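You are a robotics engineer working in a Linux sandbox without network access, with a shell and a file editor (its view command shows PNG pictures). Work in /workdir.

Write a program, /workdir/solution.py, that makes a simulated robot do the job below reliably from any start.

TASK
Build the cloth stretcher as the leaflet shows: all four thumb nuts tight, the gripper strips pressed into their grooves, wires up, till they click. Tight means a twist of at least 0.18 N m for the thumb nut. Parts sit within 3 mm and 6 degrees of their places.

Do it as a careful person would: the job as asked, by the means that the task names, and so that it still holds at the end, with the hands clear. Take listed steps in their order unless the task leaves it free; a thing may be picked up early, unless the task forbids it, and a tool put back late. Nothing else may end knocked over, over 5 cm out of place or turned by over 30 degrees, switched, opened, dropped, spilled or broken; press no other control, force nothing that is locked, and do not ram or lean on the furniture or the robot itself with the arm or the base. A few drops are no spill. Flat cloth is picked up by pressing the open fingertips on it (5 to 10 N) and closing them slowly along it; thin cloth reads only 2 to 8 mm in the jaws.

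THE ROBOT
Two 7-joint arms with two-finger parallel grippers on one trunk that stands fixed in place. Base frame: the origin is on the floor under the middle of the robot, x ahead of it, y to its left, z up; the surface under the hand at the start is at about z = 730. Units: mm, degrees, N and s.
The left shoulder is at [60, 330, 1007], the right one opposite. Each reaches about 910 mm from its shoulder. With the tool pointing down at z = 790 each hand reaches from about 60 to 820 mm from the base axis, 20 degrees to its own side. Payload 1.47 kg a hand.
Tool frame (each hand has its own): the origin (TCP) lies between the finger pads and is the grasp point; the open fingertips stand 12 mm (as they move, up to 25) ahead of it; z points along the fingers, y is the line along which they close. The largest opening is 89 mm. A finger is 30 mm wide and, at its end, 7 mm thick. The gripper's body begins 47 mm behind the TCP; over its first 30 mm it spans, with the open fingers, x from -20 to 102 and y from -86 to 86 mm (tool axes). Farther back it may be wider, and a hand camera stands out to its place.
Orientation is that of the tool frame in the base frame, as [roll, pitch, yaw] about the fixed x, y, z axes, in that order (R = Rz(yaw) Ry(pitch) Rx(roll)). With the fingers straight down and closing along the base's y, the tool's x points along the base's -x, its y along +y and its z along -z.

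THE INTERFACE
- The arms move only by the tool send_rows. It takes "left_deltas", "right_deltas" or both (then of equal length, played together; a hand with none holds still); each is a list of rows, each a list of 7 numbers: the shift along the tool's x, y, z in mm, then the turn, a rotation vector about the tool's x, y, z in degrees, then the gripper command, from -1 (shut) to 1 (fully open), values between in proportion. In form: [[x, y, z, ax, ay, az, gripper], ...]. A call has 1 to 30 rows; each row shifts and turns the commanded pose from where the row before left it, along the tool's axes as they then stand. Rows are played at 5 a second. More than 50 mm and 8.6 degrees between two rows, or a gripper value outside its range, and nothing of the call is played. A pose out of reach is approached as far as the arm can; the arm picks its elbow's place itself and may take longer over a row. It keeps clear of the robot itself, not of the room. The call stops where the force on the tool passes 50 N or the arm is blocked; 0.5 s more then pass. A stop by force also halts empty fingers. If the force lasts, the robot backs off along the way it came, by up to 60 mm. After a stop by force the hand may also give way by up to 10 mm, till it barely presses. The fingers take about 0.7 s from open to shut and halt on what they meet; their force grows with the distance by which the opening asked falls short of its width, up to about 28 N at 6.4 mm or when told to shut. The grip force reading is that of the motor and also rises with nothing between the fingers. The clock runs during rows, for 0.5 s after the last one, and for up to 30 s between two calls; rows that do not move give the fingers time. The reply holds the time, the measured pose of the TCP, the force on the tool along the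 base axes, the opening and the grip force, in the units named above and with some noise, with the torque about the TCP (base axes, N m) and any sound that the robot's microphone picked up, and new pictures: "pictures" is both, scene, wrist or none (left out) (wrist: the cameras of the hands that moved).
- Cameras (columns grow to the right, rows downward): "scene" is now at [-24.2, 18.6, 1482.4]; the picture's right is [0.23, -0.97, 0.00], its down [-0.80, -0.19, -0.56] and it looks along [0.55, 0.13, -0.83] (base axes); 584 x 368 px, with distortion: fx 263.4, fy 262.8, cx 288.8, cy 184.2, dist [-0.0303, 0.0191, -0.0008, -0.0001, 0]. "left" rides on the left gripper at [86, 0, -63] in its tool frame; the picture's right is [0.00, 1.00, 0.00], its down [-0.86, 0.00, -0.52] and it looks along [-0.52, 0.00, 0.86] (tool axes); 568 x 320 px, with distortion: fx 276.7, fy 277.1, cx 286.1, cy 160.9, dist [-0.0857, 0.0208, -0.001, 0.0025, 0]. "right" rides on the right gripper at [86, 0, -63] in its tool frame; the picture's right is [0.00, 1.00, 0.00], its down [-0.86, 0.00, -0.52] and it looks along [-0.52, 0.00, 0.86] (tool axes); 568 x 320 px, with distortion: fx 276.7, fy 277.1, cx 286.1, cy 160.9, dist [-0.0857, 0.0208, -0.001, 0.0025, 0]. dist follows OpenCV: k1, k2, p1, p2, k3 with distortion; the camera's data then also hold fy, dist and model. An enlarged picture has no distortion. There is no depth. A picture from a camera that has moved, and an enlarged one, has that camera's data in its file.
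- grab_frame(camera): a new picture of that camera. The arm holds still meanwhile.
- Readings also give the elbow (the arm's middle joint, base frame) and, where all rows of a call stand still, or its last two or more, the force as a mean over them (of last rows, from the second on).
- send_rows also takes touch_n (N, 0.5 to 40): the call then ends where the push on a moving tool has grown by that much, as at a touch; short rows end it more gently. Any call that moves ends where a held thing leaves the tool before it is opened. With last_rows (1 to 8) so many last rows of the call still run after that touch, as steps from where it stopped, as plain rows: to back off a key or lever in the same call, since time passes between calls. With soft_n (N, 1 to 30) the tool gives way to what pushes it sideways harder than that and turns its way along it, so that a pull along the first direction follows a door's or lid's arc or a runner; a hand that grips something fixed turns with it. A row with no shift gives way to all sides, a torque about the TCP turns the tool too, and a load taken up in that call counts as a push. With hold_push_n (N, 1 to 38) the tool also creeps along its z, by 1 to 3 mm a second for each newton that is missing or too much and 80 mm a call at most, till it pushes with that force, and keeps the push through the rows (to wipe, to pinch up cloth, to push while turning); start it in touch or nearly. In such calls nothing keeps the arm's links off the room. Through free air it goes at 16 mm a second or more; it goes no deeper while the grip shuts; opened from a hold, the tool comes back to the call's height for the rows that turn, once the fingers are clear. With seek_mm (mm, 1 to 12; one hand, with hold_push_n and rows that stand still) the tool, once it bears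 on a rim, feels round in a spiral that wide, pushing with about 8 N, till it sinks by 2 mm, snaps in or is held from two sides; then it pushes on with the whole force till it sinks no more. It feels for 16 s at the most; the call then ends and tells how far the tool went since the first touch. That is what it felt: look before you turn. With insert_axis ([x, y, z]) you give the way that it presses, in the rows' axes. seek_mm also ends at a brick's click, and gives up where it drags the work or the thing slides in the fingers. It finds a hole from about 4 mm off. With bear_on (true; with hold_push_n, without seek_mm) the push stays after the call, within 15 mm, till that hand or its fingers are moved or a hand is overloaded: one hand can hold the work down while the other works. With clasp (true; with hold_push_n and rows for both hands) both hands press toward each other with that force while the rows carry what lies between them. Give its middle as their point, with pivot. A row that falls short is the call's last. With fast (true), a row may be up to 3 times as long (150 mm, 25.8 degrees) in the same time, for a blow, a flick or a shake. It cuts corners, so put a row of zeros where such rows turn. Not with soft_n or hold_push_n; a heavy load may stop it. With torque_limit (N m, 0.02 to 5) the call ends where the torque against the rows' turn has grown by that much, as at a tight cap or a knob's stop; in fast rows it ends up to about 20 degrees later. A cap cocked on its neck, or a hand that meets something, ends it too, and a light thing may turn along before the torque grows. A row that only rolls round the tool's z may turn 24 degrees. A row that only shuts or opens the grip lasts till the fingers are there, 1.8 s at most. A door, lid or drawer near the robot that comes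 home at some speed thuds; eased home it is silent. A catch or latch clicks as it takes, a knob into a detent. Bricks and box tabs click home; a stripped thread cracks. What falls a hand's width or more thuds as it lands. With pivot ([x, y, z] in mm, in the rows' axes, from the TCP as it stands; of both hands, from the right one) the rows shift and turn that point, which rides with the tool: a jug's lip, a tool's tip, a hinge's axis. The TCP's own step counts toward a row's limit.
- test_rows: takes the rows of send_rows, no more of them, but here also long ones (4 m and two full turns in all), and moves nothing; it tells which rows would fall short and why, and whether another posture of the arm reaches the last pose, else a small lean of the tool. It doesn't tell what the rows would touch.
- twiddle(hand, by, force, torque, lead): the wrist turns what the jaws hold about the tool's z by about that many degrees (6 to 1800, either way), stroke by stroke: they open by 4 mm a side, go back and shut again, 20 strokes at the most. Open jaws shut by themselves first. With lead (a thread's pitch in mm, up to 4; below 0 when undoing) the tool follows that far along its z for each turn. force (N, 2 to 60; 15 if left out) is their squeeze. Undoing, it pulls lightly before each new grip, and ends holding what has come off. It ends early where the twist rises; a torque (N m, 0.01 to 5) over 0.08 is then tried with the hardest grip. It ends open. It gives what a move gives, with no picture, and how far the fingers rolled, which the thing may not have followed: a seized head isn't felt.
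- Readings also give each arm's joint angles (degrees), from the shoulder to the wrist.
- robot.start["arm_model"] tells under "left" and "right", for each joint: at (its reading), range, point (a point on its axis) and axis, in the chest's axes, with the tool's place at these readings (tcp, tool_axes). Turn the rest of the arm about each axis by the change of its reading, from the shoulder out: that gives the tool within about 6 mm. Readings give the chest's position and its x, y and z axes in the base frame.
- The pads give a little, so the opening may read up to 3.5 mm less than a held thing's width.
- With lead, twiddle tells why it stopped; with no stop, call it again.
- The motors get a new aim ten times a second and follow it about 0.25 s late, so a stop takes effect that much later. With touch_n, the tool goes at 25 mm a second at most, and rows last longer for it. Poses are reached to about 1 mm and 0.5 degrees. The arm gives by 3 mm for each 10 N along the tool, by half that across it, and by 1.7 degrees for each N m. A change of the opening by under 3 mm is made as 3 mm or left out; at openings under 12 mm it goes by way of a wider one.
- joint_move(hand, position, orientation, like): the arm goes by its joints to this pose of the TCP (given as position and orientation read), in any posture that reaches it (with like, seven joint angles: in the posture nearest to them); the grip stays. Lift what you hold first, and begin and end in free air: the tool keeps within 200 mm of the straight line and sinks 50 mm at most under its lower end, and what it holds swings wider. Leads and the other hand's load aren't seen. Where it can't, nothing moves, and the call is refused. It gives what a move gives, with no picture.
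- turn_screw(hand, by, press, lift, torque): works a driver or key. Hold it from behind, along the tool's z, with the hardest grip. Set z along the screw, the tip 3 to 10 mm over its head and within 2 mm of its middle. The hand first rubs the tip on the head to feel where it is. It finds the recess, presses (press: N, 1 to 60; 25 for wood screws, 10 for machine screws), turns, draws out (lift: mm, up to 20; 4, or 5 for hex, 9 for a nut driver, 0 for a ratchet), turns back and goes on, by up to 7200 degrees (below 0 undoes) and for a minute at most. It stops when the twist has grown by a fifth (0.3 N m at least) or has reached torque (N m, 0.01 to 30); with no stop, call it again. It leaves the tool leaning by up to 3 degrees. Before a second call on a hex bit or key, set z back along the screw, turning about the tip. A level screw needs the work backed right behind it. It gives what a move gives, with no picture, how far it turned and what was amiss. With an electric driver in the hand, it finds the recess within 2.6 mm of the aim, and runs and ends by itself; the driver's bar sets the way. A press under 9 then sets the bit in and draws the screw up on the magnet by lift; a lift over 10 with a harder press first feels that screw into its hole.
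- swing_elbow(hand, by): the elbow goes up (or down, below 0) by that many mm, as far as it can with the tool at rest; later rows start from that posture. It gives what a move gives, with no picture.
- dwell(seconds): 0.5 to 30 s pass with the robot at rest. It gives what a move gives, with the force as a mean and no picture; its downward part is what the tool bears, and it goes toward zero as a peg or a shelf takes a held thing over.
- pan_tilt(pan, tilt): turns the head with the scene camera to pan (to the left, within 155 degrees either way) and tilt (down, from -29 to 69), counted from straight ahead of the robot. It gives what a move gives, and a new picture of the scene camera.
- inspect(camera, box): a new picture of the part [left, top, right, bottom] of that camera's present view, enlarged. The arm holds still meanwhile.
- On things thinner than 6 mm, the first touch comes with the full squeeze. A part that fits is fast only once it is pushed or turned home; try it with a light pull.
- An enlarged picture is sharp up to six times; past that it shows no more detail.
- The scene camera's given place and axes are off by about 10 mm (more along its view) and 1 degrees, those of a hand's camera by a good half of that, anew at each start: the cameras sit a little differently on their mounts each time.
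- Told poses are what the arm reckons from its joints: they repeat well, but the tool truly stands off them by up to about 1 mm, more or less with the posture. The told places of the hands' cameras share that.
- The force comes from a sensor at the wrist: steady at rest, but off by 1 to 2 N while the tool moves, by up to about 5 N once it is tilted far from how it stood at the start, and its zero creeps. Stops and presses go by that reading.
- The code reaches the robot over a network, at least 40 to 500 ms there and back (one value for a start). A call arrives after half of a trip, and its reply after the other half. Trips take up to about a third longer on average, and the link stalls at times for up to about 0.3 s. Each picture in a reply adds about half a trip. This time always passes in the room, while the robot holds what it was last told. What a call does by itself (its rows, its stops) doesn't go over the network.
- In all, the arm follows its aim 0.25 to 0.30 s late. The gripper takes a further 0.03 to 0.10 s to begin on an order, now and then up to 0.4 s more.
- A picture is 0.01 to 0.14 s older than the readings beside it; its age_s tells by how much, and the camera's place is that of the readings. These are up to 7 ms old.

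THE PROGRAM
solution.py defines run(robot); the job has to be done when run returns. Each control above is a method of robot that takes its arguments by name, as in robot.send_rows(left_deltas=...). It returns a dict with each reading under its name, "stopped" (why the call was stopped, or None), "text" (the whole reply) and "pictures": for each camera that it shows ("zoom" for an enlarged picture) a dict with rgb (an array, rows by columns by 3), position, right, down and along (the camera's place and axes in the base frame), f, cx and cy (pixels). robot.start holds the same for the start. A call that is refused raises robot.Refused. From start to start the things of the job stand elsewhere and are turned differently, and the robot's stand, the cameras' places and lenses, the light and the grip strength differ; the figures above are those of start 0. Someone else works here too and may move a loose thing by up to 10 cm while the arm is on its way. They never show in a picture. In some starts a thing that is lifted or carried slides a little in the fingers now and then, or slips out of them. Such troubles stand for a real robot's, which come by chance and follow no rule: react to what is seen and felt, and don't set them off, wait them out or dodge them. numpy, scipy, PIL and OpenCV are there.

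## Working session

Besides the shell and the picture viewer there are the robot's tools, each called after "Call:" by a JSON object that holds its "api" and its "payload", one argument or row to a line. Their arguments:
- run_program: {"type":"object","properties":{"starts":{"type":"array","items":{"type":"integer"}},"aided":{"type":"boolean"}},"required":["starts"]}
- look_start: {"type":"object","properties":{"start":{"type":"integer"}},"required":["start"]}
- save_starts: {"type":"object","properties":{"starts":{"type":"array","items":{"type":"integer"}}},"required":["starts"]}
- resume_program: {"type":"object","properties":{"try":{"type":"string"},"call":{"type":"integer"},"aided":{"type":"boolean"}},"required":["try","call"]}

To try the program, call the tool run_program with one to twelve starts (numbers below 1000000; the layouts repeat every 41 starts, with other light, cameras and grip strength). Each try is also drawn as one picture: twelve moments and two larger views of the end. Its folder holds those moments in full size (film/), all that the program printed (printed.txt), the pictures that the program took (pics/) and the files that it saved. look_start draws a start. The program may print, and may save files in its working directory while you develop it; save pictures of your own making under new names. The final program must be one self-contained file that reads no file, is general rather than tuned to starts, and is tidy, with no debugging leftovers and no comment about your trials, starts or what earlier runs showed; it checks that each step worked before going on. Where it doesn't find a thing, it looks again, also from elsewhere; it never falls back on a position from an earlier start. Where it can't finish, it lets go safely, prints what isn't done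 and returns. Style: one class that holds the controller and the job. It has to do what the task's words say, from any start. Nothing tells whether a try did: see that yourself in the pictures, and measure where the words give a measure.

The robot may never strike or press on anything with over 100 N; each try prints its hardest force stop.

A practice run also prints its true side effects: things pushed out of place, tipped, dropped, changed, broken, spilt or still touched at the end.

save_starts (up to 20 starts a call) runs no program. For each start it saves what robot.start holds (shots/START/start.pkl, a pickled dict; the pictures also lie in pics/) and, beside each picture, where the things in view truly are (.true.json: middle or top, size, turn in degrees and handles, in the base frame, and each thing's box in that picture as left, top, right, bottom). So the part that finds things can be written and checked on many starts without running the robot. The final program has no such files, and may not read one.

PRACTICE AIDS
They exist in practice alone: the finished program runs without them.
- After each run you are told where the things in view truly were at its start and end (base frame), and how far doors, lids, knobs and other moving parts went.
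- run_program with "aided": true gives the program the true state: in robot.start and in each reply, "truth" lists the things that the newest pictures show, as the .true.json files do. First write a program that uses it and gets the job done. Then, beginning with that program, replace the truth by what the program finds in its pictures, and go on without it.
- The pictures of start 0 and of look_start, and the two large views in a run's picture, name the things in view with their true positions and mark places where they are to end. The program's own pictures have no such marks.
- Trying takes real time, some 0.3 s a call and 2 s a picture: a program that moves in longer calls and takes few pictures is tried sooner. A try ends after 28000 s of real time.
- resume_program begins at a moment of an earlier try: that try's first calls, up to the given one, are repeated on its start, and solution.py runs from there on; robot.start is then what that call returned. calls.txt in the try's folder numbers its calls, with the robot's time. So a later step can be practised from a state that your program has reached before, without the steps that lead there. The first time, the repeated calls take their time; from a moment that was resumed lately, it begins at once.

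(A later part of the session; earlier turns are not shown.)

```bash
cd /workdir && grep -E "insert|sight|watch" runs/015_start0/log.txt | sed 's/  */ /g' | tail -44 | cut -c1-190; ls runs/015_start0/ov | grep sight | tail -12 | tr '\n' ' '
```

```text
132 t192 watch [615.57 -8.88 936.2 -34.79 13.88 12.65]
135 t192 sight {share=0.93 count=387} part [ 1.25 0.06 0.53 0.02 -0.57 -0.02] base [ 1.09 -0.75 -0.04 -0.02 -0.06 -0.19] stn [ 0.99 0.56 0.93 -0.04 0.11 -0.12] seat [ 0.03 0.06 -0. -0. 0. -0
138 t202 insert 0 15.55 [ 0.16 0.72 15.55 0.21 1.33 0.15] [ 0.5 1.4 -1.2] (0.09 0.03 0.01)
140 t205 insert 1 16.76 [-0.25 -0.26 16.76 -0.19 1.63 0.15] [-0.6 1.2 0.2] (-0.04 0.08 0.03)
142 t208 insert 2 16.56 [ 0.24 0.05 16.56 -0.19 1.63 0.05] [-0.9 0.2 0.3] (0.01 0.02 0.21)
144 t211 insert 3 16.86 [-0.36 0.39 16.86 0.31 1.63 0.15] [-0.8 0.5 -0.2] (-0.01 0.08 0.24)
146 t213 insert 4 16.95 [-0.31 0.01 16.95 -0.09 1.43 0.05] [-1.7 0.6 -0.2] (0.06 0.00 0.24)
148 t216 insert 5 16.66 [-0.43 0.08 16.66 0.01 1.73 0.05] [-1. 2.8 -0.5] (-0.10 0.02 0.18)
151 t216 sight {share=0.83 count=210} part [-0.3 -0.08 -0.08 -0.01 0.03 -0.05] base [ 0.5 -0.14 -0.1 0.01 0. 0.08] stn [ 0.94 0.47 0.56 -0.05 0.16 0.01] seat [-0.12 0. -0. -0. 0. 0.01] 0.86 
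153 t219 insert 6 16.94 [-0.37 0.38 16.94 0.1 1.61 0.21] [-3. 0.9 0.7] (-0.07 0.01 0.26)
155 t222 insert 7 16.85 [-0.04 0.35 16.85 0.2 1.71 0.11] [-3.5 -0.1 0.9] (-0.02 -0.01 0.30)
157 t224 insert 8 16.75 [ 0.26 0.12 16.75 -0. 1.71 0.01] [-3.3 0. 0.9] (-0.07 0.02 0.28)
159 t226 insert 9 16.65 [ 0.09 0.14 16.65 -0.1 1.81 0.11] [-3.5 -0.2 0.7] (-0.05 0.00 0.33)
161 t229 insert 10 16.75 [-0.14 0.18 16.75 0.1 1.71 0.11] [-2.9 0.4 0.5] (-0.14 0.04 0.33)
163 t231 insert 11 16.94 [-0.17 -0.05 16.94 -0.1 1.61 0.01] [-2.9 0.2 0.5] (-0.07 0.04 0.31)
166 t231 sight {share=0.83 count=211} part [-0.07 -0.09 0.15 -0.02 -0. -0.02] base [-0. -0.27 0.11 -0.02 0. 0.06] stn [ 1.05 0.82 0.51 -0.04 0.16 -0.04] seat [-0.08 -0.01 -0. 0. -0. 0.02] 0.
168 t234 insert 12 16.78 [-0.13 0.26 16.78 0.18 1.49 -0.04] [-2.5 0.4 0.7] (-0.04 0.02 0.37)
170 t237 insert 13 16.18 [ 0.73 0.33 16.18 -0.01 1.39 -0.34] [-2.9 0. 0.6] (0.03 0.10 0.53)
172 t240 insert 14 15.98 [ 0.74 0.02 15.98 -0.02 1.39 -0.04] [-2.3 1.9 0. ] (-0.07 0.01 0.32)
174 t242 insert 15 16.28 [ 0.26 -0.15 16.28 -0.12 1.49 -0.14] [-1.7 2.1 0. ] (-0.01 0.03 0.33)
176 t245 insert 16 16.09 [ 0.42 0.33 16.09 -0.01 1.69 -0.24] [-2.1 2.1 0. ] (-0.11 0.04 0.33)
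178 t248 insert 17 16.49 [-0.48 0.02 16.49 -0.02 1.69 -0.14] [-1.7 3.4 -0.6] (-0.04 0.05 0.35)
181 t248 sight {share=0.81 count=206} part [-0.43 -0.03 0.02 0.01 -0.09 -0.04] base [ 0.16 -0.25 -0.1 0. -0.02 -0.01] stn [ 0.89 0.78 0.94 -0.05 0.14 -0.01] seat [-0.15 0.03 -0. -0. -0. 0. ]
183 t250 insert 18 16.77 [-0.42 -0.04 16.77 0.01 1.69 0.02] [-2. 2.1 0. ] (-0.03 0.02 0.30)
185 t253 insert 19 16.67 [-0.62 -0.14 16.67 0.01 1.69 0.02] [-2.5 0.1 0.9] (0.04 0.09 0.32)
187 t255 insert 20 16.77 [-0.25 -0.11 16.77 -0.09 1.59 -0.08] [-2.1 0.4 0.1] (-0.03 0.10 0.41)
189 t258 insert 21 16.56 [ 0.02 -0.14 16.56 0.01 1.49 -0.08] [-3.1 -0.2 -0.3] (0.04 0.02 0.33)
191 t261 insert 22 16.36 [ 0.59 0.07 16.36 0.01 1.39 -0.08] [-1.1 0.9 -0.4] (-0.06 0.05 0.23)
193 t264 insert 23 16.57 [-0.52 0.36 16.57 0.01 1.69 -0.08] [-1.2 1.2 0.3] (-0.02 0.01 0.26)
196 t264 sight {share=0.81 count=209} part [ 0.13 0.04 0.02 0.04 -0.14 -0.03] base [ 0.12 -0.01 0.09 0. -0.01 -0.07] stn [ 0.78 0.71 0.8 -0.06 0.14 0.01] seat [-0.18 0.02 -0. 0. -0. -0. ] 0.
198 t267 insert 24 16.56 [ 0.12 0.56 16.56 0.06 1.73 -0.17] [-1.5 0.2 -0.9] (-0.01 0.02 0.25)
200 t269 insert 25 16.76 [-0.38 0.53 16.76 0.16 1.73 -0.27] [-1.4 1. -0.7] (-0.02 -0.03 0.28)
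202 t272 insert 26 16.85 [-0.41 0.02 16.85 -0.15 1.63 -0.17] [-1.1 1.1 0.1] (-0.18 0.08 0.28)
204 t274 insert 27 16.85 [-0.2 -0.05 16.85 0.05 1.63 0.13] [-3.1 -0.1 0.7] (0.00 0.00 0.27)
206 t277 insert 28 17.54 [-0.72 0.11 17.54 -0.15 1.23 0.03] [-0.8 1.5 -0.4] (-0.06 0.07 0.20)
208 t281 insert 29 7.96 [ 0.61 -0.05 7.96 0.05 1.73 -0.07] [-1.7 0.8 -1.5] (-0.11 0.03 0.29)
211 t281 sight {share=0.96 count=209} part [ 0.71 -0.12 -0.11 0.01 0.22 0.07] base [ 0.19 -0.07 0.14 0.03 -0.03 -0.02] stn [ 0.96 0.59 0.45 -0.07 0.12 0.04] seat [-0.09 0.02 -0. 0. -0. 0. ] 
213 t284 insert 30 7.91 [ 1.06 0.3 7.91 -0.11 1.33 0.08] [-0.9 1.1 -1.4] (-0.02 0.02 0.18)
215 t287 insert 31 8.02 [ 0.92 0.47 8.01 -0.01 1.53 -0.02] [-0.7 2.7 -1.7] (-0.04 0.01 0.19)
217 t289 insert 32 8.73 [-0.19 -0.16 8.73 0.09 1.83 -0.02] [-1.5 2.8 -2.5] (0.07 0.00 -0.03)
219 t292 insert 33 8.42 [-1.02 0.21 8.43 0.19 1.73 -0.22] [-0.6 3. -2.3] (-0.06 0.00 0.18)
221 t295 insert 34 7.82 [-0.92 -0.11 7.82 -0.11 1.73 -0.22] [-1.5 1.6 -2.3] (-0.16 0.05 0.23)
223 t297 insert 35 8.02 [-0.28 -0.34 8.02 -0.01 1.53 -0.02] [-1.4 0.5 -1.1] (-0.04 0.06 0.00)
223 t297 Traceback (most recent call last): File "solution.py", line 11, in run for _ in PLACES[kind]: j.add(kind) ~~~~~^^^^^^ File "/workdir/devjob.py", line 71, in add s.keep('add',[]);s.n
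0166_sight_0.jpg 0166_sight_1.jpg 0166_sight_2.jpg 0181_sight_0.jpg 0181_sight_1.jpg 0181_sight_2.jpg 0196_sight_0.jpg 0196_sight_1.jpg 0196_sight_2.jpg 0211_sight_0.jpg 0211_sight_1.jpg 0211_sight_2.jpg 
```

```bash
cd /workdir && wc -l src/*.py && cat src/00_head.py src/10_class.py
```

```text
  351 src/00_head.py
  223 src/10_class.py
  202 src/20_see.py
  331 src/30_find.py
  194 src/40_pick.py
  117 src/50_build.py
 1418 total
"""Builds the cloth stretcher: cheeks, brace, cross rails, side rails, thumb nuts, gripper strips.

Lengths are in mm, angles in degrees, poses are 4 x 4 matrices. A part's own frame has its origin in the
middle of its underside, x along its length and z up.
"""
import itertools
from types import SimpleNamespace as Record

import cv2
import numpy as np
from scipy.spatial.transform import Rotation

HANDS = ('left', 'right')
OTHER = {'left': 'right', 'right': 'left'}
SIDE = {'left': 1, 'right': -1}
UP = np.array([0., 0., 1.])


# ---------------------------------------------------------------- geometry

def shift(x=0., y=0., z=0.):
    pose = np.eye(4)
    pose[:3, 3] = x, y, z
    return pose


def turn(x=0., y=0., z=0.):
    pose = np.eye(4)
    pose[:3, :3] = cv2.Rodrigues(np.radians([x, y, z], dtype=float))[0]
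    return pose


def frame(axes, origin):
    pose = np.eye(4)
    pose[:3, :3], pose[:3, 3] = axes, origin
    return pose


def inverse(pose):
    return frame(pose[:3, :3].T, -pose[:3, :3].T @ pose[:3, 3])


def apply(pose, points):
    return np.asarray(points, float) @ pose[:3, :3].T + pose[:3, 3]


def rotation_of(pose):
    return np.degrees(Rotation.from_matrix(pose[:3, :3]).as_rotvec())


def heading(vector):
    return float(np.degrees(np.arctan2(vector[1], vector[0])))


def wrap(angle, period=360):
    return (angle + period / 2) % period - period / 2


def norm(vector):
    return float(np.linalg.norm(vector))


def unit(vector):
    return vector / np.maximum(np.linalg.norm(vector, axis=-1, keepdims=True), 1e-9)


def ramp(value, zero, one):
    return np.clip((value - zero) / (one - zero), 0, 1)


def angle_between(a, b):
    return float(np.degrees(np.arccos(np.clip(unit(a) @ unit(b), -1, 1))))


def swing(a, b):
    """The smallest turn that takes direction a to direction b."""
    return turn(*unit(np.cross(a, b)) * angle_between(a, b))


def apart(a, b):
    """Distance and angle between two poses."""
    return norm(a[:3, 3] - b[:3, 3]), norm(rotation_of(inverse(a) @ b))


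def nudged(pose, step):
    """The pose shifted and turned about its own origin, along its parent's axes."""
    return frame(turn(*step[3:])[:3, :3] @ pose[:3, :3], pose[:3, 3] + step[:3])


def blend(a, b, share):
    step = rotation_of(b @ inverse(a))
    return nudged(a, share * np.r_[b[:3, 3] - a[:3, 3], step])


def boxes(*spans):
    """Boxes from (x0, x1, y0, y1, z0, z1), as an array of lower and upper corners."""
    return np.sort(np.array(spans, float).reshape(-1, 3, 2), axis=2).transpose(0, 2, 1)


def placed(*posed_boxes):
    """Middles, axes and half sizes of the boxes of several (pose, boxes) pairs."""
    return (np.concatenate([apply(pose, b.mean(1)) for pose, b in posed_boxes]),
            np.concatenate([np.broadcast_to(pose[:3, :3], (len(b), 3, 3)) for pose, b in posed_boxes]),
            np.concatenate([(b[:, 1] - b[:, 0]) / 2 for _, b in posed_boxes]))


def lowest(pose, spans):
    middle, axes, half = placed((pose, spans))
    return float((middle[:, 2] - (abs(axes[:, 2]) * half).sum(1)).min())


def corners(part):
    """The corners of a loose part's outer box."""
    return apply(part.pose, list(itertools.product(*zip(part.shape.bulk.min((0, 1)), part.shape.bulk.max((0, 1))))))


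def gap(first, second, far=60.):
    """The least separation between two sets of placed boxes; below 0 where they overlap."""
    (ca, ra, ha), (cb, rb, hb) = first, second
    ea, eb = (np.einsum('nij,nj->ni', abs(r), h) for r, h in ((ra, ha), (rb, hb)))
    i, j = np.nonzero((abs(ca[:, None] - cb) - ea[:, None] - eb).max(2) < far)
    if not len(i):
        return far
    a, b = ra[i].transpose(0, 2, 1), rb[j].transpose(0, 2, 1)
    axes = np.concatenate([a, b, unit(np.cross(a[:, :, None], b[:, None]).reshape(-1, 9, 3))], axis=1)
    span = (abs(axes @ ra[i]) @ ha[i, :, None] + abs(axes @ rb[j]) @ hb[j, :, None])[..., 0]
    free = abs(axes @ (cb[j] - ca[i])[..., None])[..., 0] - span
    return min(far, float(np.where(span > 1e-3, free, -1e3).max(1).min()))


def hidden(points, eye, solids):
    """Which points lie behind one of the placed boxes, seen from the eye."""
    middle, axes, half = solids
    start = np.einsum('bi,bij->bj', eye - middle, axes)
    ray = (points - eye) @ axes
    ray = np.where(abs(ray) < 1e-6, 1e-6, ray)
    half = (half - .2)[:, None]
    low, high = (-half - start[:, None]) / ray, (half - start[:, None]) / ray
    enter, leave = np.minimum(low, high).max(2), np.maximum(low, high).min(2)
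    return ((enter < leave) & (enter < 1) & (leave > 0)).any(0)


# ---------------------------------------------------------------- the kit and the gripper

def make_shape(size, colour, solid, rings=(), posts=(), round_body=False):
    """A part's model: boxes, rings (x, z, radius, facing, rim) and upright posts (x, z0, z1, radius)."""
    points, tangents, weights = [np.zeros((0, 3))], [np.zeros((0, 3))], [np.zeros(0)]
    for box, axis in itertools.product([] if round_body else solid, range(3)):
        u, v = (axis + 1) % 3, (axis + 2) % 3
        length = box[1, axis] - box[0, axis]
        count = int(np.clip(length / 2, 3, 10 + length / 9))
        for a, b in itertools.product(box[:, u], box[:, v]):
            line = np.zeros((count, 3))
            line[:, axis], line[:, u], line[:, v] = box[0, axis] + length * (np.arange(count) + .5) / count, a, b
            filled = 0
            for du, dv in itertools.product((-.05, .05), repeat=2):
                probe = (line + du * np.eye(3)[u] + dv * np.eye(3)[v])[:, None]
                filled = filled + ((probe > solid[:, 0]) & (probe < solid[:, 1])).all(2).any(1)
            line = line[filled == 1]
            points.append(line)
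            tangents.append(np.tile(np.eye(3)[axis], (len(line), 1)))
            weights.append(np.ones(len(line)))
    bulk = solid
    if posts and not round_body:
        bulk = np.concatenate([solid, boxes(*[(x - r, x + r, -r, r, z0, z1) for x, z0, z1, r in posts])])
    if round_body:
        bulk = boxes((-size[0] / 2, size[0] / 2, -size[1] / 2, size[1] / 2, 0, size[2]))
    return Record(size=np.array(size, float), colour=colour, solid=solid, bulk=bulk, rings=rings, posts=posts,
                  points=np.concatenate(points), tangents=np.concatenate(tangents), middle=np.array([0, 0, size[2] / 2]))


def rail_boxes(lap_low, lap_high):
    return boxes((-81.5, 81.5, -18, 18, 0, 13), (-81.5, 81.5, 8.5, 18, 13, 18), (-81.5, 81.5, -18, -8.5, 13, 18),
                 *[(s * 70.6, s * 81.5, -8.5, 8.5, 13, 18) for s in (-1, 1)],
                 *[(s * 81.5, s * 118, -18, 18, lap_low, lap_high) for s in (-1, 1)])


def holes(low, high):
    return [(x, z, 3.45, facing, False) for x in (-100, 100) for z, facing in ((low, -1), (high, 1))]


SHAPES = {
    'base': make_shape((260, 260, 18), 'pale', boxes(
        (-130, 130, -130, 130, 0, 8), (-130, 130, -90.5, 90.5, 8, 18),
        *[(-130, 130, s * 109.5, s * 130, 8, 18) for s in (-1, 1)],
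        *[(s * 115.5, s * 130, t * 90.5, t * 109.5, 8, 18) for s in (-1, 1) for t in (-1, 1)])),
    'cheek': make_shape((230, 18, 70), 'brown', boxes(
        (-115, 115, -9, 9, 0, 28.5), *[(s * 8.5, s * 115, -9, 9, 28.5, 70) for s in (-1, 1)]),
        rings=[(x, 100, 2.3, 1, False) for x in (-100, 100)], posts=[(x, 70, 100, 3) for x in (-100, 100)]),
    'brace': make_shape((250, 16, 36), 'pale', boxes(
        (-125, 125, -8, 8, 18.4, 36), (-90.5, 90.5, -8, 8, 0, 18.4), *[(s * 109.8, s * 125, -8, 8, 0, 18.4) for s in (-1, 1)])),
    'cross rail': make_shape((236, 36, 18), 'pale', rail_boxes(0, 9), rings=holes(0, 9)),
    'side rail': make_shape((236, 36, 18), 'brown', rail_boxes(9, 18), rings=holes(9, 18)),
    'nut': make_shape((26, 26, 14), 'black', boxes(
        (-8.3, 8.3, -8.3, 8.3, 4, 13), (-11, 11, -4.5, 4.5, 4, 13), (-4.5, 4.5, -11, 11, 4, 13), (-6, 6, -6, 6, 1, 4)),
        rings=[(0, 13.8, 12.3, 1, True), (0, 3.3, 12.3, -1, True), (0, 0, 9.2, -1, True), (0, 13.2, 3.3, 1, False), (0, .8, 3.3, -1, False)],
        posts=[(0, 3, 14, 12.8)], round_body=True),
    'strip': make_shape((140, 16, 13), 'grey', boxes((-70, 70, -8, 8, 0, 13))),
    'mat': make_shape((350, 900, 8), 'blue', boxes((-175, 175, -450, 450, 0, 8))),
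}
STANDS = (-178, -232)
CHEEK_STANDS = boxes(*[(x - 13, x + 13, y + s * 9.5, y + s * 16, 8, 20) for x in (-80, 80) for y in STANDS for s in (-1, 1)])

# The leaflet in a frame at the middle of its foot: its bulk, and spots on it with and without a drawing.
LEAFLET = boxes(*[(.53 * z - 4, 195, -214, 214, z, z + 34) for z in range(0, 270, 34)])
DRAWN = apply(turn(y=28), [(0, y, z) for z, row in ((222, (151, 51, -50, -150)), (134, (151, 51, -50)), (52, (100, -100))) for y in row])
BLANK = apply(turn(y=28), [(0, y, z) for z, row in ((222, (100, 0, -100)), (180, (151, 51, -50)), (134, (100, 0, -150)),
                                                    (52, (170, 30, -40, -160))) for y in row])

# The leaflet's steps: each kind of part with its places in the base's frame, whose x runs along the slots.
PLACES = {
    'cheek': [shift(0, y, 8) for y in (100, -100)],
    'brace': [shift(0, 0, 18) @ turn(z=90)],
    'cross rail': [shift(x, 0, 78) @ turn(z=90) for x in (100, -100)],
    'side rail': [shift(0, y, 78) for y in (100, -100)],
    'nut': [shift(x, y, 96) for x in (100, -100) for y in (100, -100)],
    'strip': [shift(x, 0, 91) @ turn(z=90) for x in (100, -100)] + [shift(0, y, 91) for y in (100, -100)],
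}

# How each kind is held (spots along it, heights of the fingertips over its underside), how deep it goes in and what takes it.
HOLDS = {
    'cheek': Record(spots=(-26, 26, -55, 55), heights=(35,), depth=10, seats=('base',)),
    'brace': Record(spots=(-55, 55), heights=(10, 15), depth=60, seats=('cheek',)),
    'cross rail': Record(spots=(0, -25, 25, -55, 55), heights=(3, 6, 9), depth=30, seats=('cheek',)),
    'side rail': Record(spots=(0, -25, 25, -55, 55), heights=(3, 6, 9), depth=21, seats=('cheek',)),
    'nut': Record(spots=(0,), heights=(2.5, 4.5, 7, 10), depth=12, seats=('cheek',)),
    'strip': Record(spots=(0, -20, 20, -40, 40), heights=(6.5, 3, 8), depth=5, seats=('cross rail', 'side rail')),
}

WIRY = .016
OPEN = 89.
WRIST_BACK, WRIST_OUT = 247., 76.
UPPER_ARM, FOREARM = 297.7, 351.2
FINGERS_DOWN = turn(x=180)


def fingertip(width):
    """How far the fingertips stand ahead of the TCP at this opening."""
    return float(np.sqrt(54.7 ** 2 - (width / 2 - 9) ** 2)) - 29.8


def gripper_boxes(width):
    """Two boxes for the fingers' ends, then the rest of the hand with its camera and the wrist."""
    inner, tip = width / 2, fingertip(width)
    spans = [(-16, 16, s * inner, s * (inner + 7), tip - 42, tip) for s in (-1, 1)]
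    for s in (-1, 1):
        spans += [(-10, 10, s * inner, s * (inner + 14), tip - 42, tip - 8),
                  (-15, 15, s * min(inner, 14), s * (inner + 20), -47, tip - 34),
                  (-8, 8, s * 20, s * (55 + .36 * width), -88, tip - 52)]
    return boxes(*spans, (-28, 28, -53, 53, -90, -46), (-40, 40, -53, 53, -160, -90), (-58, -30, -18, 18, -120, -80),
                 (30, 114, -22, 22, -125, -58), (-60, 60, -60, 60, -300, -160))


def outline(shape, eye):
    """Points and tangents of the edges that may show from the eye, in the part's frame."""
    points, tangents = [shape.points], [shape.tangents]
    for x, z, radius, facing, rim in shape.rings:
        angles = np.linspace(0, 2 * np.pi, 40 if rim else 14, endpoint=False)
        out = np.c_[np.cos(angles), np.sin(angles), 0 * angles]
        ring = radius * out + (x, 0, z)
        seen = ((eye[2] - z) * facing > 0) | (rim & (((eye - ring) * out).sum(1) > 0))
        points.append(ring[seen])
        tangents.append(np.cross(UP, out)[seen])
    for x, low, high, radius in shape.posts:
        sight = eye - (x, 0, (low + high) / 2)
        if norm(sight[:2]) > max(1.5 * radius, .2 * abs(sight[2])):
            out = unit(sight * (1, 1, 0))
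            back = radius / norm(sight[:2])
            for s in (-1, 1):
                side = back * out + s * np.sqrt(1 - back ** 2) * np.cross(UP, out)
                points.append(radius * side + (x, 0, 0) + np.linspace(low + 2, high - 2, int((high - low) / 2.5))[:, None] * UP)
                tangents.append(np.tile(UP, (len(points[-1]), 1)))
    return np.concatenate(points), np.concatenate(tangents)


# ---------------------------------------------------------------- pictures

def told_camera(picture):
    u, _, v = np.linalg.svd(np.array([picture['right'], picture['down'], picture['along']], float).T)
    return frame(u @ v, picture['position'])


def project(picture, points):
    """Pixels of points given in the camera's frame; those behind or far beside it land far outside."""
    x, y = np.clip(points[..., :2] / np.maximum(points[..., 2:], 1e-3), -2, 2).reshape(-1, 2).T
    if 'dist' in picture:
        k1, k2, p1, p2, k3 = picture['dist']
        r2 = x * x + y * y
        radial = 1 + r2 * (k1 + r2 * (k2 + r2 * k3))
        x, y = x * radial + 2 * p1 * x * y + p2 * (r2 + 2 * x * x), y * radial + p1 * (r2 + 2 * y * y) + 2 * p2 * x * y
    pixels = np.c_[x * picture['f'] + picture['cx'], y * picture.get('fy', picture['f']) + picture['cy']]
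    return np.where(points[..., 2:] > 5, pixels.reshape(points.shape[:-1] + (2,)), -1e4)


def within(picture, pixels, margin=3):
    height, width = picture['rgb'].shape[:2]
    return ((pixels > margin - .5) & (pixels < (width - .5 - margin, height - .5 - margin))).all(-1)


def sample(image, pixels):
    return cv2.remap(image, pixels.astype(np.float32), None, cv2.INTER_LINEAR, borderMode=cv2.BORDER_REPLICATE)


def silhouette(picture, camera, solids):
    """1 where one of the placed boxes shows in the picture, else 0."""
    mask = np.zeros(picture['rgb'].shape[:2], np.uint8)
    signs = np.array(list(itertools.product((-1, 1), repeat=3)))
    for middle, axes, half in zip(*solids):
        corners = apply(inverse(camera), middle + (signs * half) @ axes.T)
        if corners[:, 2].min() > 10:
            cv2.fillConvexPoly(mask, cv2.convexHull(project(picture, corners).clip(-5000, 5000).astype(np.int32)), 1)
    return mask


def bar_matches(image, length, width, pitch):
    """The best match of a bar, brighter than its surroundings, at each cell of a map, and its heading."""
    rows, columns = image.shape
    side = int(np.hypot(rows, columns))
    long, wide, band = (2 * int(size / pitch / 2) + 1 for size in (length, width, 7))
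    best, headings = np.full(image.shape, -1, np.float32), np.zeros(image.shape, np.float32)
    for angle in np.linspace(0, 180, 2 if length == width < 50 else 45, endpoint=False):
        warp = cv2.getRotationMatrix2D((columns / 2, rows / 2), angle, 1)
        warp[:, 2] += (side - columns) / 2, (side - rows) / 2
        turned = cv2.warpAffine(image, warp, (side, side))
        inside, flank, cap = (cv2.blur(turned, size) for size in ((long, wide), (long, band), (band, wide)))
        match = inside.copy()
        for beside, size, axis in ((flank, wide, 0), (cap, long, 1)):
            one, other = (np.roll(beside, s * ((size + band) // 2 + int(7 / pitch)), axis) for s in (-1, 1))
            match -= .12 * (one + other) + .22 * np.maximum(one, other)
        match = cv2.warpAffine(match, warp, (columns, rows), flags=cv2.INTER_LINEAR | cv2.WARP_INVERSE_MAP)
        headings[match > best] = angle
        best = np.maximum(best, match)
    return best, headings


def edges_near(view, pixels, normals, reach):
    """Offsets and strengths of the colour edges along each normal, within reach pixels."""
    level = int(np.clip(np.ceil(np.log2(reach / 16)), 0, 4))
    if level not in view.cache:
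        view.cache[level] = cv2.GaussianBlur(view.picture['rgb'].astype(np.float32), (0, 0), .8 * 1.6 ** level)
    step = .6 * 1.7 ** level
    offsets = step * np.arange(-int(reach / step) - 2, int(reach / step) + 3)
    line = pixels[:, None] + offsets[:, None] * normals[:, None]
    aside = (normals[:, ::-1] * (1, -1))[:, None] * 1.2 * 1.5 ** level
    profile = sum(sample(view.cache[level], line + k * aside) for k in (-1, 0, 1)) / 3
    slope = np.linalg.norm(profile[:, 2:] - profile[:, :-2], axis=2)
    before, middle, after = slope[:, :-2], slope[:, 1:-1], slope[:, 2:]
    peak = (middle >= before) & (middle > after)
    fine = .5 * (before - after) / np.minimum(before - 2 * middle + after, -1e-9)
    return offsets[2:-2] + step * np.where(peak, fine, 0), peak * middle / (np.linalg.norm(profile[:, 2:-2], axis=2) + 70), step


class Trouble(Exception):
    """A step did not work out; the job looks again and retries."""


class StretcherJob:

    def __init__(self, robot):
        self.robot = robot
        self.reading = dict(robot.start)
        self.shoulder = {hand: np.array(robot.start['chest position']) + np.array(robot.start['arm_model'][hand]['point'][1])
                         for hand in HANDS}
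        self.grip = {hand: 1. for hand in HANDS}
        self.held = {hand: None for hand in HANDS}
        self.told_mount = {'scene': np.eye(4)}
        self.mount = {camera: Record(pose=np.eye(4), kind='error') for camera in (*HANDS, 'scene')}
        self.white = {}
        self.base = self.mat = None
        self.parts = []
        self.fixtures = []
        self.mirages = []
        self.scene_pose = None
        self.table = 730.

    # ------------------------------------------------------------ readings and rows

    def call(self, control, **arguments):
        try:
            reply = getattr(self.robot, control)(**arguments)
        except self.robot.Refused as refusal:
            raise Trouble(f'{control} was refused: {refusal}')
        self.reading.update(reply)
        return reply

    def tool(self, hand):
        axes = Rotation.from_euler('xyz', self.reading[hand + '_orientation'], degrees=True).as_matrix()
        return frame(axes, self.reading[hand + '_position'])

    def width(self, hand):
        return self.reading[hand + '_grip_width']

    def force(self, hand):
        return np.array(self.reading[hand + '_ft_force'])

    def still(self, hand, count=1):
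        return [[0.] * 6 + [self.grip[hand]]] * count

    def rows(self, hand, path, pace, ease=True):
        """Rows along a list of poses, with at most pace (mm, degrees) in each."""
        marks = np.r_[0, np.cumsum([max(np.divide(apart(a, b), pace)) + 1e-9 for a, b in zip(path, path[1:])])]
        count = int(np.ceil(marks[-1] + (1 if ease and marks[-1] > .5 else 0)))
        steps = np.ones(count)
        if ease and count > 2:
            steps[[0, -1]] = .5
        rows, last = [], path[0]
        for mark in np.cumsum(steps) / steps.sum() * marks[-1]:
            k = min(np.searchsorted(marks, mark), len(path) - 1)
            pose = blend(path[k - 1], path[k], (mark - marks[k - 1]) / (marks[k] - marks[k - 1]))
            step = inverse(last) @ pose
            rows.append([*step[:3, 3].tolist(), *rotation_of(step).tolist(), self.grip[hand]])
            last = pose
        return rows

    def send(self, hand, rows, **options):
        for first in range(0, len(rows), 30):
            reply = self.call('send_rows', **{hand + '_deltas': rows[first:first + 30]}, **options)
            if reply['stopped']:
                break
        self.check_load(hand)
        return reply

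    def line(self, hand, goal, pace=(25, 6), start=None, **options):
        """A straight move; returns the reply."""
        path = [self.tool(hand) if start is None else start, goal]
        return self.send(hand, self.rows(hand, path, pace) + self.still(hand), **options)

    def set_jaws(self, hand, width):
        self.grip[hand] = float(np.clip(2 * width / OPEN - 1, -1, 1))
        return self.send(hand, self.still(hand))

    # ------------------------------------------------------------ reach and clearance

    def polar(self, hand, pose):
        """Radius and bearing from the shoulder, height, lean (two numbers) and the wrist's twist."""
        out = pose[:3, 3] - self.shoulder[hand]
        local = turn(z=-heading(out)) @ pose
        lean = swing(-UP, local[:3, 2])
        return np.r_[norm(out[:2]), heading(out), pose[2, 3], rotation_of(lean)[:2], heading((inverse(lean) @ local)[:3, 0])]

    def from_polar(self, hand, polar):
        radius, bearing, height, lean_x, lean_y, twist = polar
        return (shift(*self.shoulder[hand][:2], height) @ turn(z=bearing) @ shift(radius)
                @ turn(lean_x, lean_y) @ turn(z=twist) @ FINGERS_DOWN)

    def extension(self, hand, pose):
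        """The distance from the shoulder to the wrist."""
        along = pose[:3, 2]
        out = pose[:3, 3] - WRIST_BACK * along - self.shoulder[hand]
        bent = unit(out * (1, 1, 0)) + .5 * UP
        return norm(out - WRIST_OUT * unit(bent - along * (bent @ along)))

    def strain(self, hand, pose, twist_limit=150):
        """0 for an easy pose, rising to 1 at the limits of the arm, infinite beyond."""
        extension, twist = self.extension(hand, pose), abs(self.polar(hand, pose)[5])
        shares = (extension - 590) / 52, (215 - extension) / 65, (twist - twist_limit + 40) / 40
        return np.inf if max(shares) > 1 else sum(max(share, 0) ** 2 for share in shares)

    def pose_of(self, part, tools=None):
        """Where a part is in the robot's frame; it may be loose, in a hand or on the base."""
        if part.carrier in HANDS:
            return (tools[part.carrier] if tools else self.tool(part.carrier)) @ part.pose
        return self.base.pose @ part.pose if part.carrier == 'base' else part.pose

    def obstacles(self, without=(), extra=()):
        things = [(self.pose_of(part), part.shape.bulk + (0 if part.sure else np.array([[-2], [2]]))) for part in self.parts
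                  if part.carrier not in HANDS and not any(part is other for other in without)]
        floor = boxes((-2000, 2000, -2000, 2000, self.table - 100, self.table))
        return placed((np.eye(4), floor), *things, *extra, *[(f.pose, f.boxes) for f in self.fixtures])

    def arm(self, hand, pose=None, room=0.):
        """The hand, its load and the forearm as (pose, boxes) pairs, with room around them."""
        pose, load = self.tool(hand) if pose is None else pose, self.held[hand]
        wrist = pose[:3, 3] - WRIST_BACK * pose[:3, 2]
        out = wrist - self.shoulder[hand]
        elbow = wrist - .54 * out + unit(np.cross(np.cross(out, UP), out)) * np.sqrt(max(FOREARM ** 2 - (.54 * norm(out)) ** 2, 0))
        limbs = [(pose, gripper_boxes(self.width(hand))), (shift(*wrist) @ swing(UP, elbow - wrist), boxes((-45, 45, -45, 45, 0, FOREARM)))]
        limbs += [(pose @ load.pose, load.shape.bulk)] if load else []
        return [(where, spans + [[-room], [room]]) for where, spans in limbs]

    def clearance(self, hand, pose, obstacles):
        """How far the arm and its load keep from the obstacles."""
        return gap(placed(*self.arm(hand, pose)), obstacles)

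    # ------------------------------------------------------------ travel

    def within_reach(self, hand, polar):
        """The polar pose drawn in or pushed out till the arm reaches it."""
        polar = polar.copy()
        for _ in range(60):
            extension = self.extension(hand, self.from_polar(hand, polar))
            if 160 < extension < 640:
                break
            polar[0] += -3 if extension > 400 else 3
        return polar

    def route(self, hand, start, goal):
        """Legs of a free path: straight over if possible, else up, across and down."""
        obstacles = self.obstacles(extra=self.arm(OTHER[hand], room=10))
        a, b = self.polar(hand, start), self.polar(hand, goal)
        ends = [self.clearance(hand, pose, obstacles) for pose in (start, goal)]
        best = None
        for height in (None, *np.arange(max(a[2], b[2]), self.table + 420, 25)):
            corners = [a, b] if height is None else [a, np.r_[a[:2], height, a[3:]], np.r_[b[:2], height, b[3:]], b]
            legs = []
            for p, q in zip(corners, corners[1:]):
                count = int(np.ceil(max(np.abs(q - p) / (15, 1.5, 15, 4, 4, 6))))
                if count:
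                    legs.append([self.from_polar(hand, self.within_reach(hand, p + (q - p) * k / count)) for k in range(count + 1)])
            if not legs:
                return [[start, goal]]
            legs[0][0], legs[-1][-1] = start, goal
            worst = 0
            for pose in itertools.chain(*legs):
                wanted = min(22, *[end - 2 + .15 * norm(pose[:3, 3] - p[:3, 3]) for end, p in zip(ends, (start, goal))])
                worst = max(worst, wanted - self.clearance(hand, pose, obstacles))
            if worst <= 0:
                return legs
            if best is None or worst < best[0] - 1:
                best = worst, legs
        if best[0] > 14:
            raise Trouble('no free way for the arm')
        return best[1]

    def travel(self, hand, goal):
        """Takes the hand to a pose through free air."""
        if goal is None:
            raise Trouble(f'the {hand} hand has no free place to go')
        for attempt in range(3):
            if attempt == 2 or self.elbow_sag(hand) > 250:
                self.unwind(hand)
            elif self.elbow_sag(hand) > 90:
                self.call('swing_elbow', hand=hand, by=float(self.elbow_sag(hand)))
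            pace = (45, 14) if self.held[hand] else (65, 20)
            rows = [row for leg in self.route(hand, self.tool(hand), goal) for row in self.rows(hand, leg, pace)]
            reply = self.send(hand, rows + self.still(hand), fast=True)
            distance, angle = apart(self.tool(hand), goal)
            if distance < 2.5 and angle < 1.2:
                return
            if reply['stopped'] and 'force' in reply['stopped']:
                raise Trouble(f'the {hand} hand met something on its way')
        raise Trouble(f'the {hand} hand does not reach its goal')

    def check_load(self, hand):
        part = self.held[hand]
        if part and self.width(hand) < part.grasp.width - 6:
            self.held[hand] = None
            self.parts = [other for other in self.parts if other is not part]
            raise Trouble(f'the {part.kind} slipped out of the fingers')

    def elbow_sag(self, hand):
        """How far the elbow hangs below its highest place for the present pose."""
        pose = self.tool(hand)
        out = unit(pose[:3, 3] - WRIST_BACK * pose[:3, 2] - self.shoulder[hand])
        elbow = np.array(self.reading[hand + '_elbow']) - self.shoulder[hand]
        across = elbow - out * (elbow @ out)
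        return norm(across) * np.sqrt(1 - out[2] ** 2) - across[2]

    def rest_pose(self, hand):
        return self.from_polar(hand, (330, 32 * SIDE[hand], self.table + 290, 0, 0, 0))

    def park(self, hand):
        if apart(self.tool(hand), self.rest_pose(hand))[0] > 10:
            self.travel(hand, self.rest_pose(hand))

    def unwind(self, hand):
        """Brings the arm from any posture to its rest, elbow up and wrist in mid-range."""
        rest = self.rest_pose(hand)
        high = shift(z=max(0, self.table + 290 - self.tool(hand)[2, 3])) @ self.tool(hand)
        self.line(hand, high, (45, 8))
        self.call('joint_move', hand=hand, position=rest[:3, 3].tolist(), like=[-32, -15, 0, 125, 0, 70, 0],
                  orientation=Rotation.from_matrix(rest[:3, :3]).as_euler('xyz', degrees=True).tolist())
        self.send(hand, self.still(hand))
```

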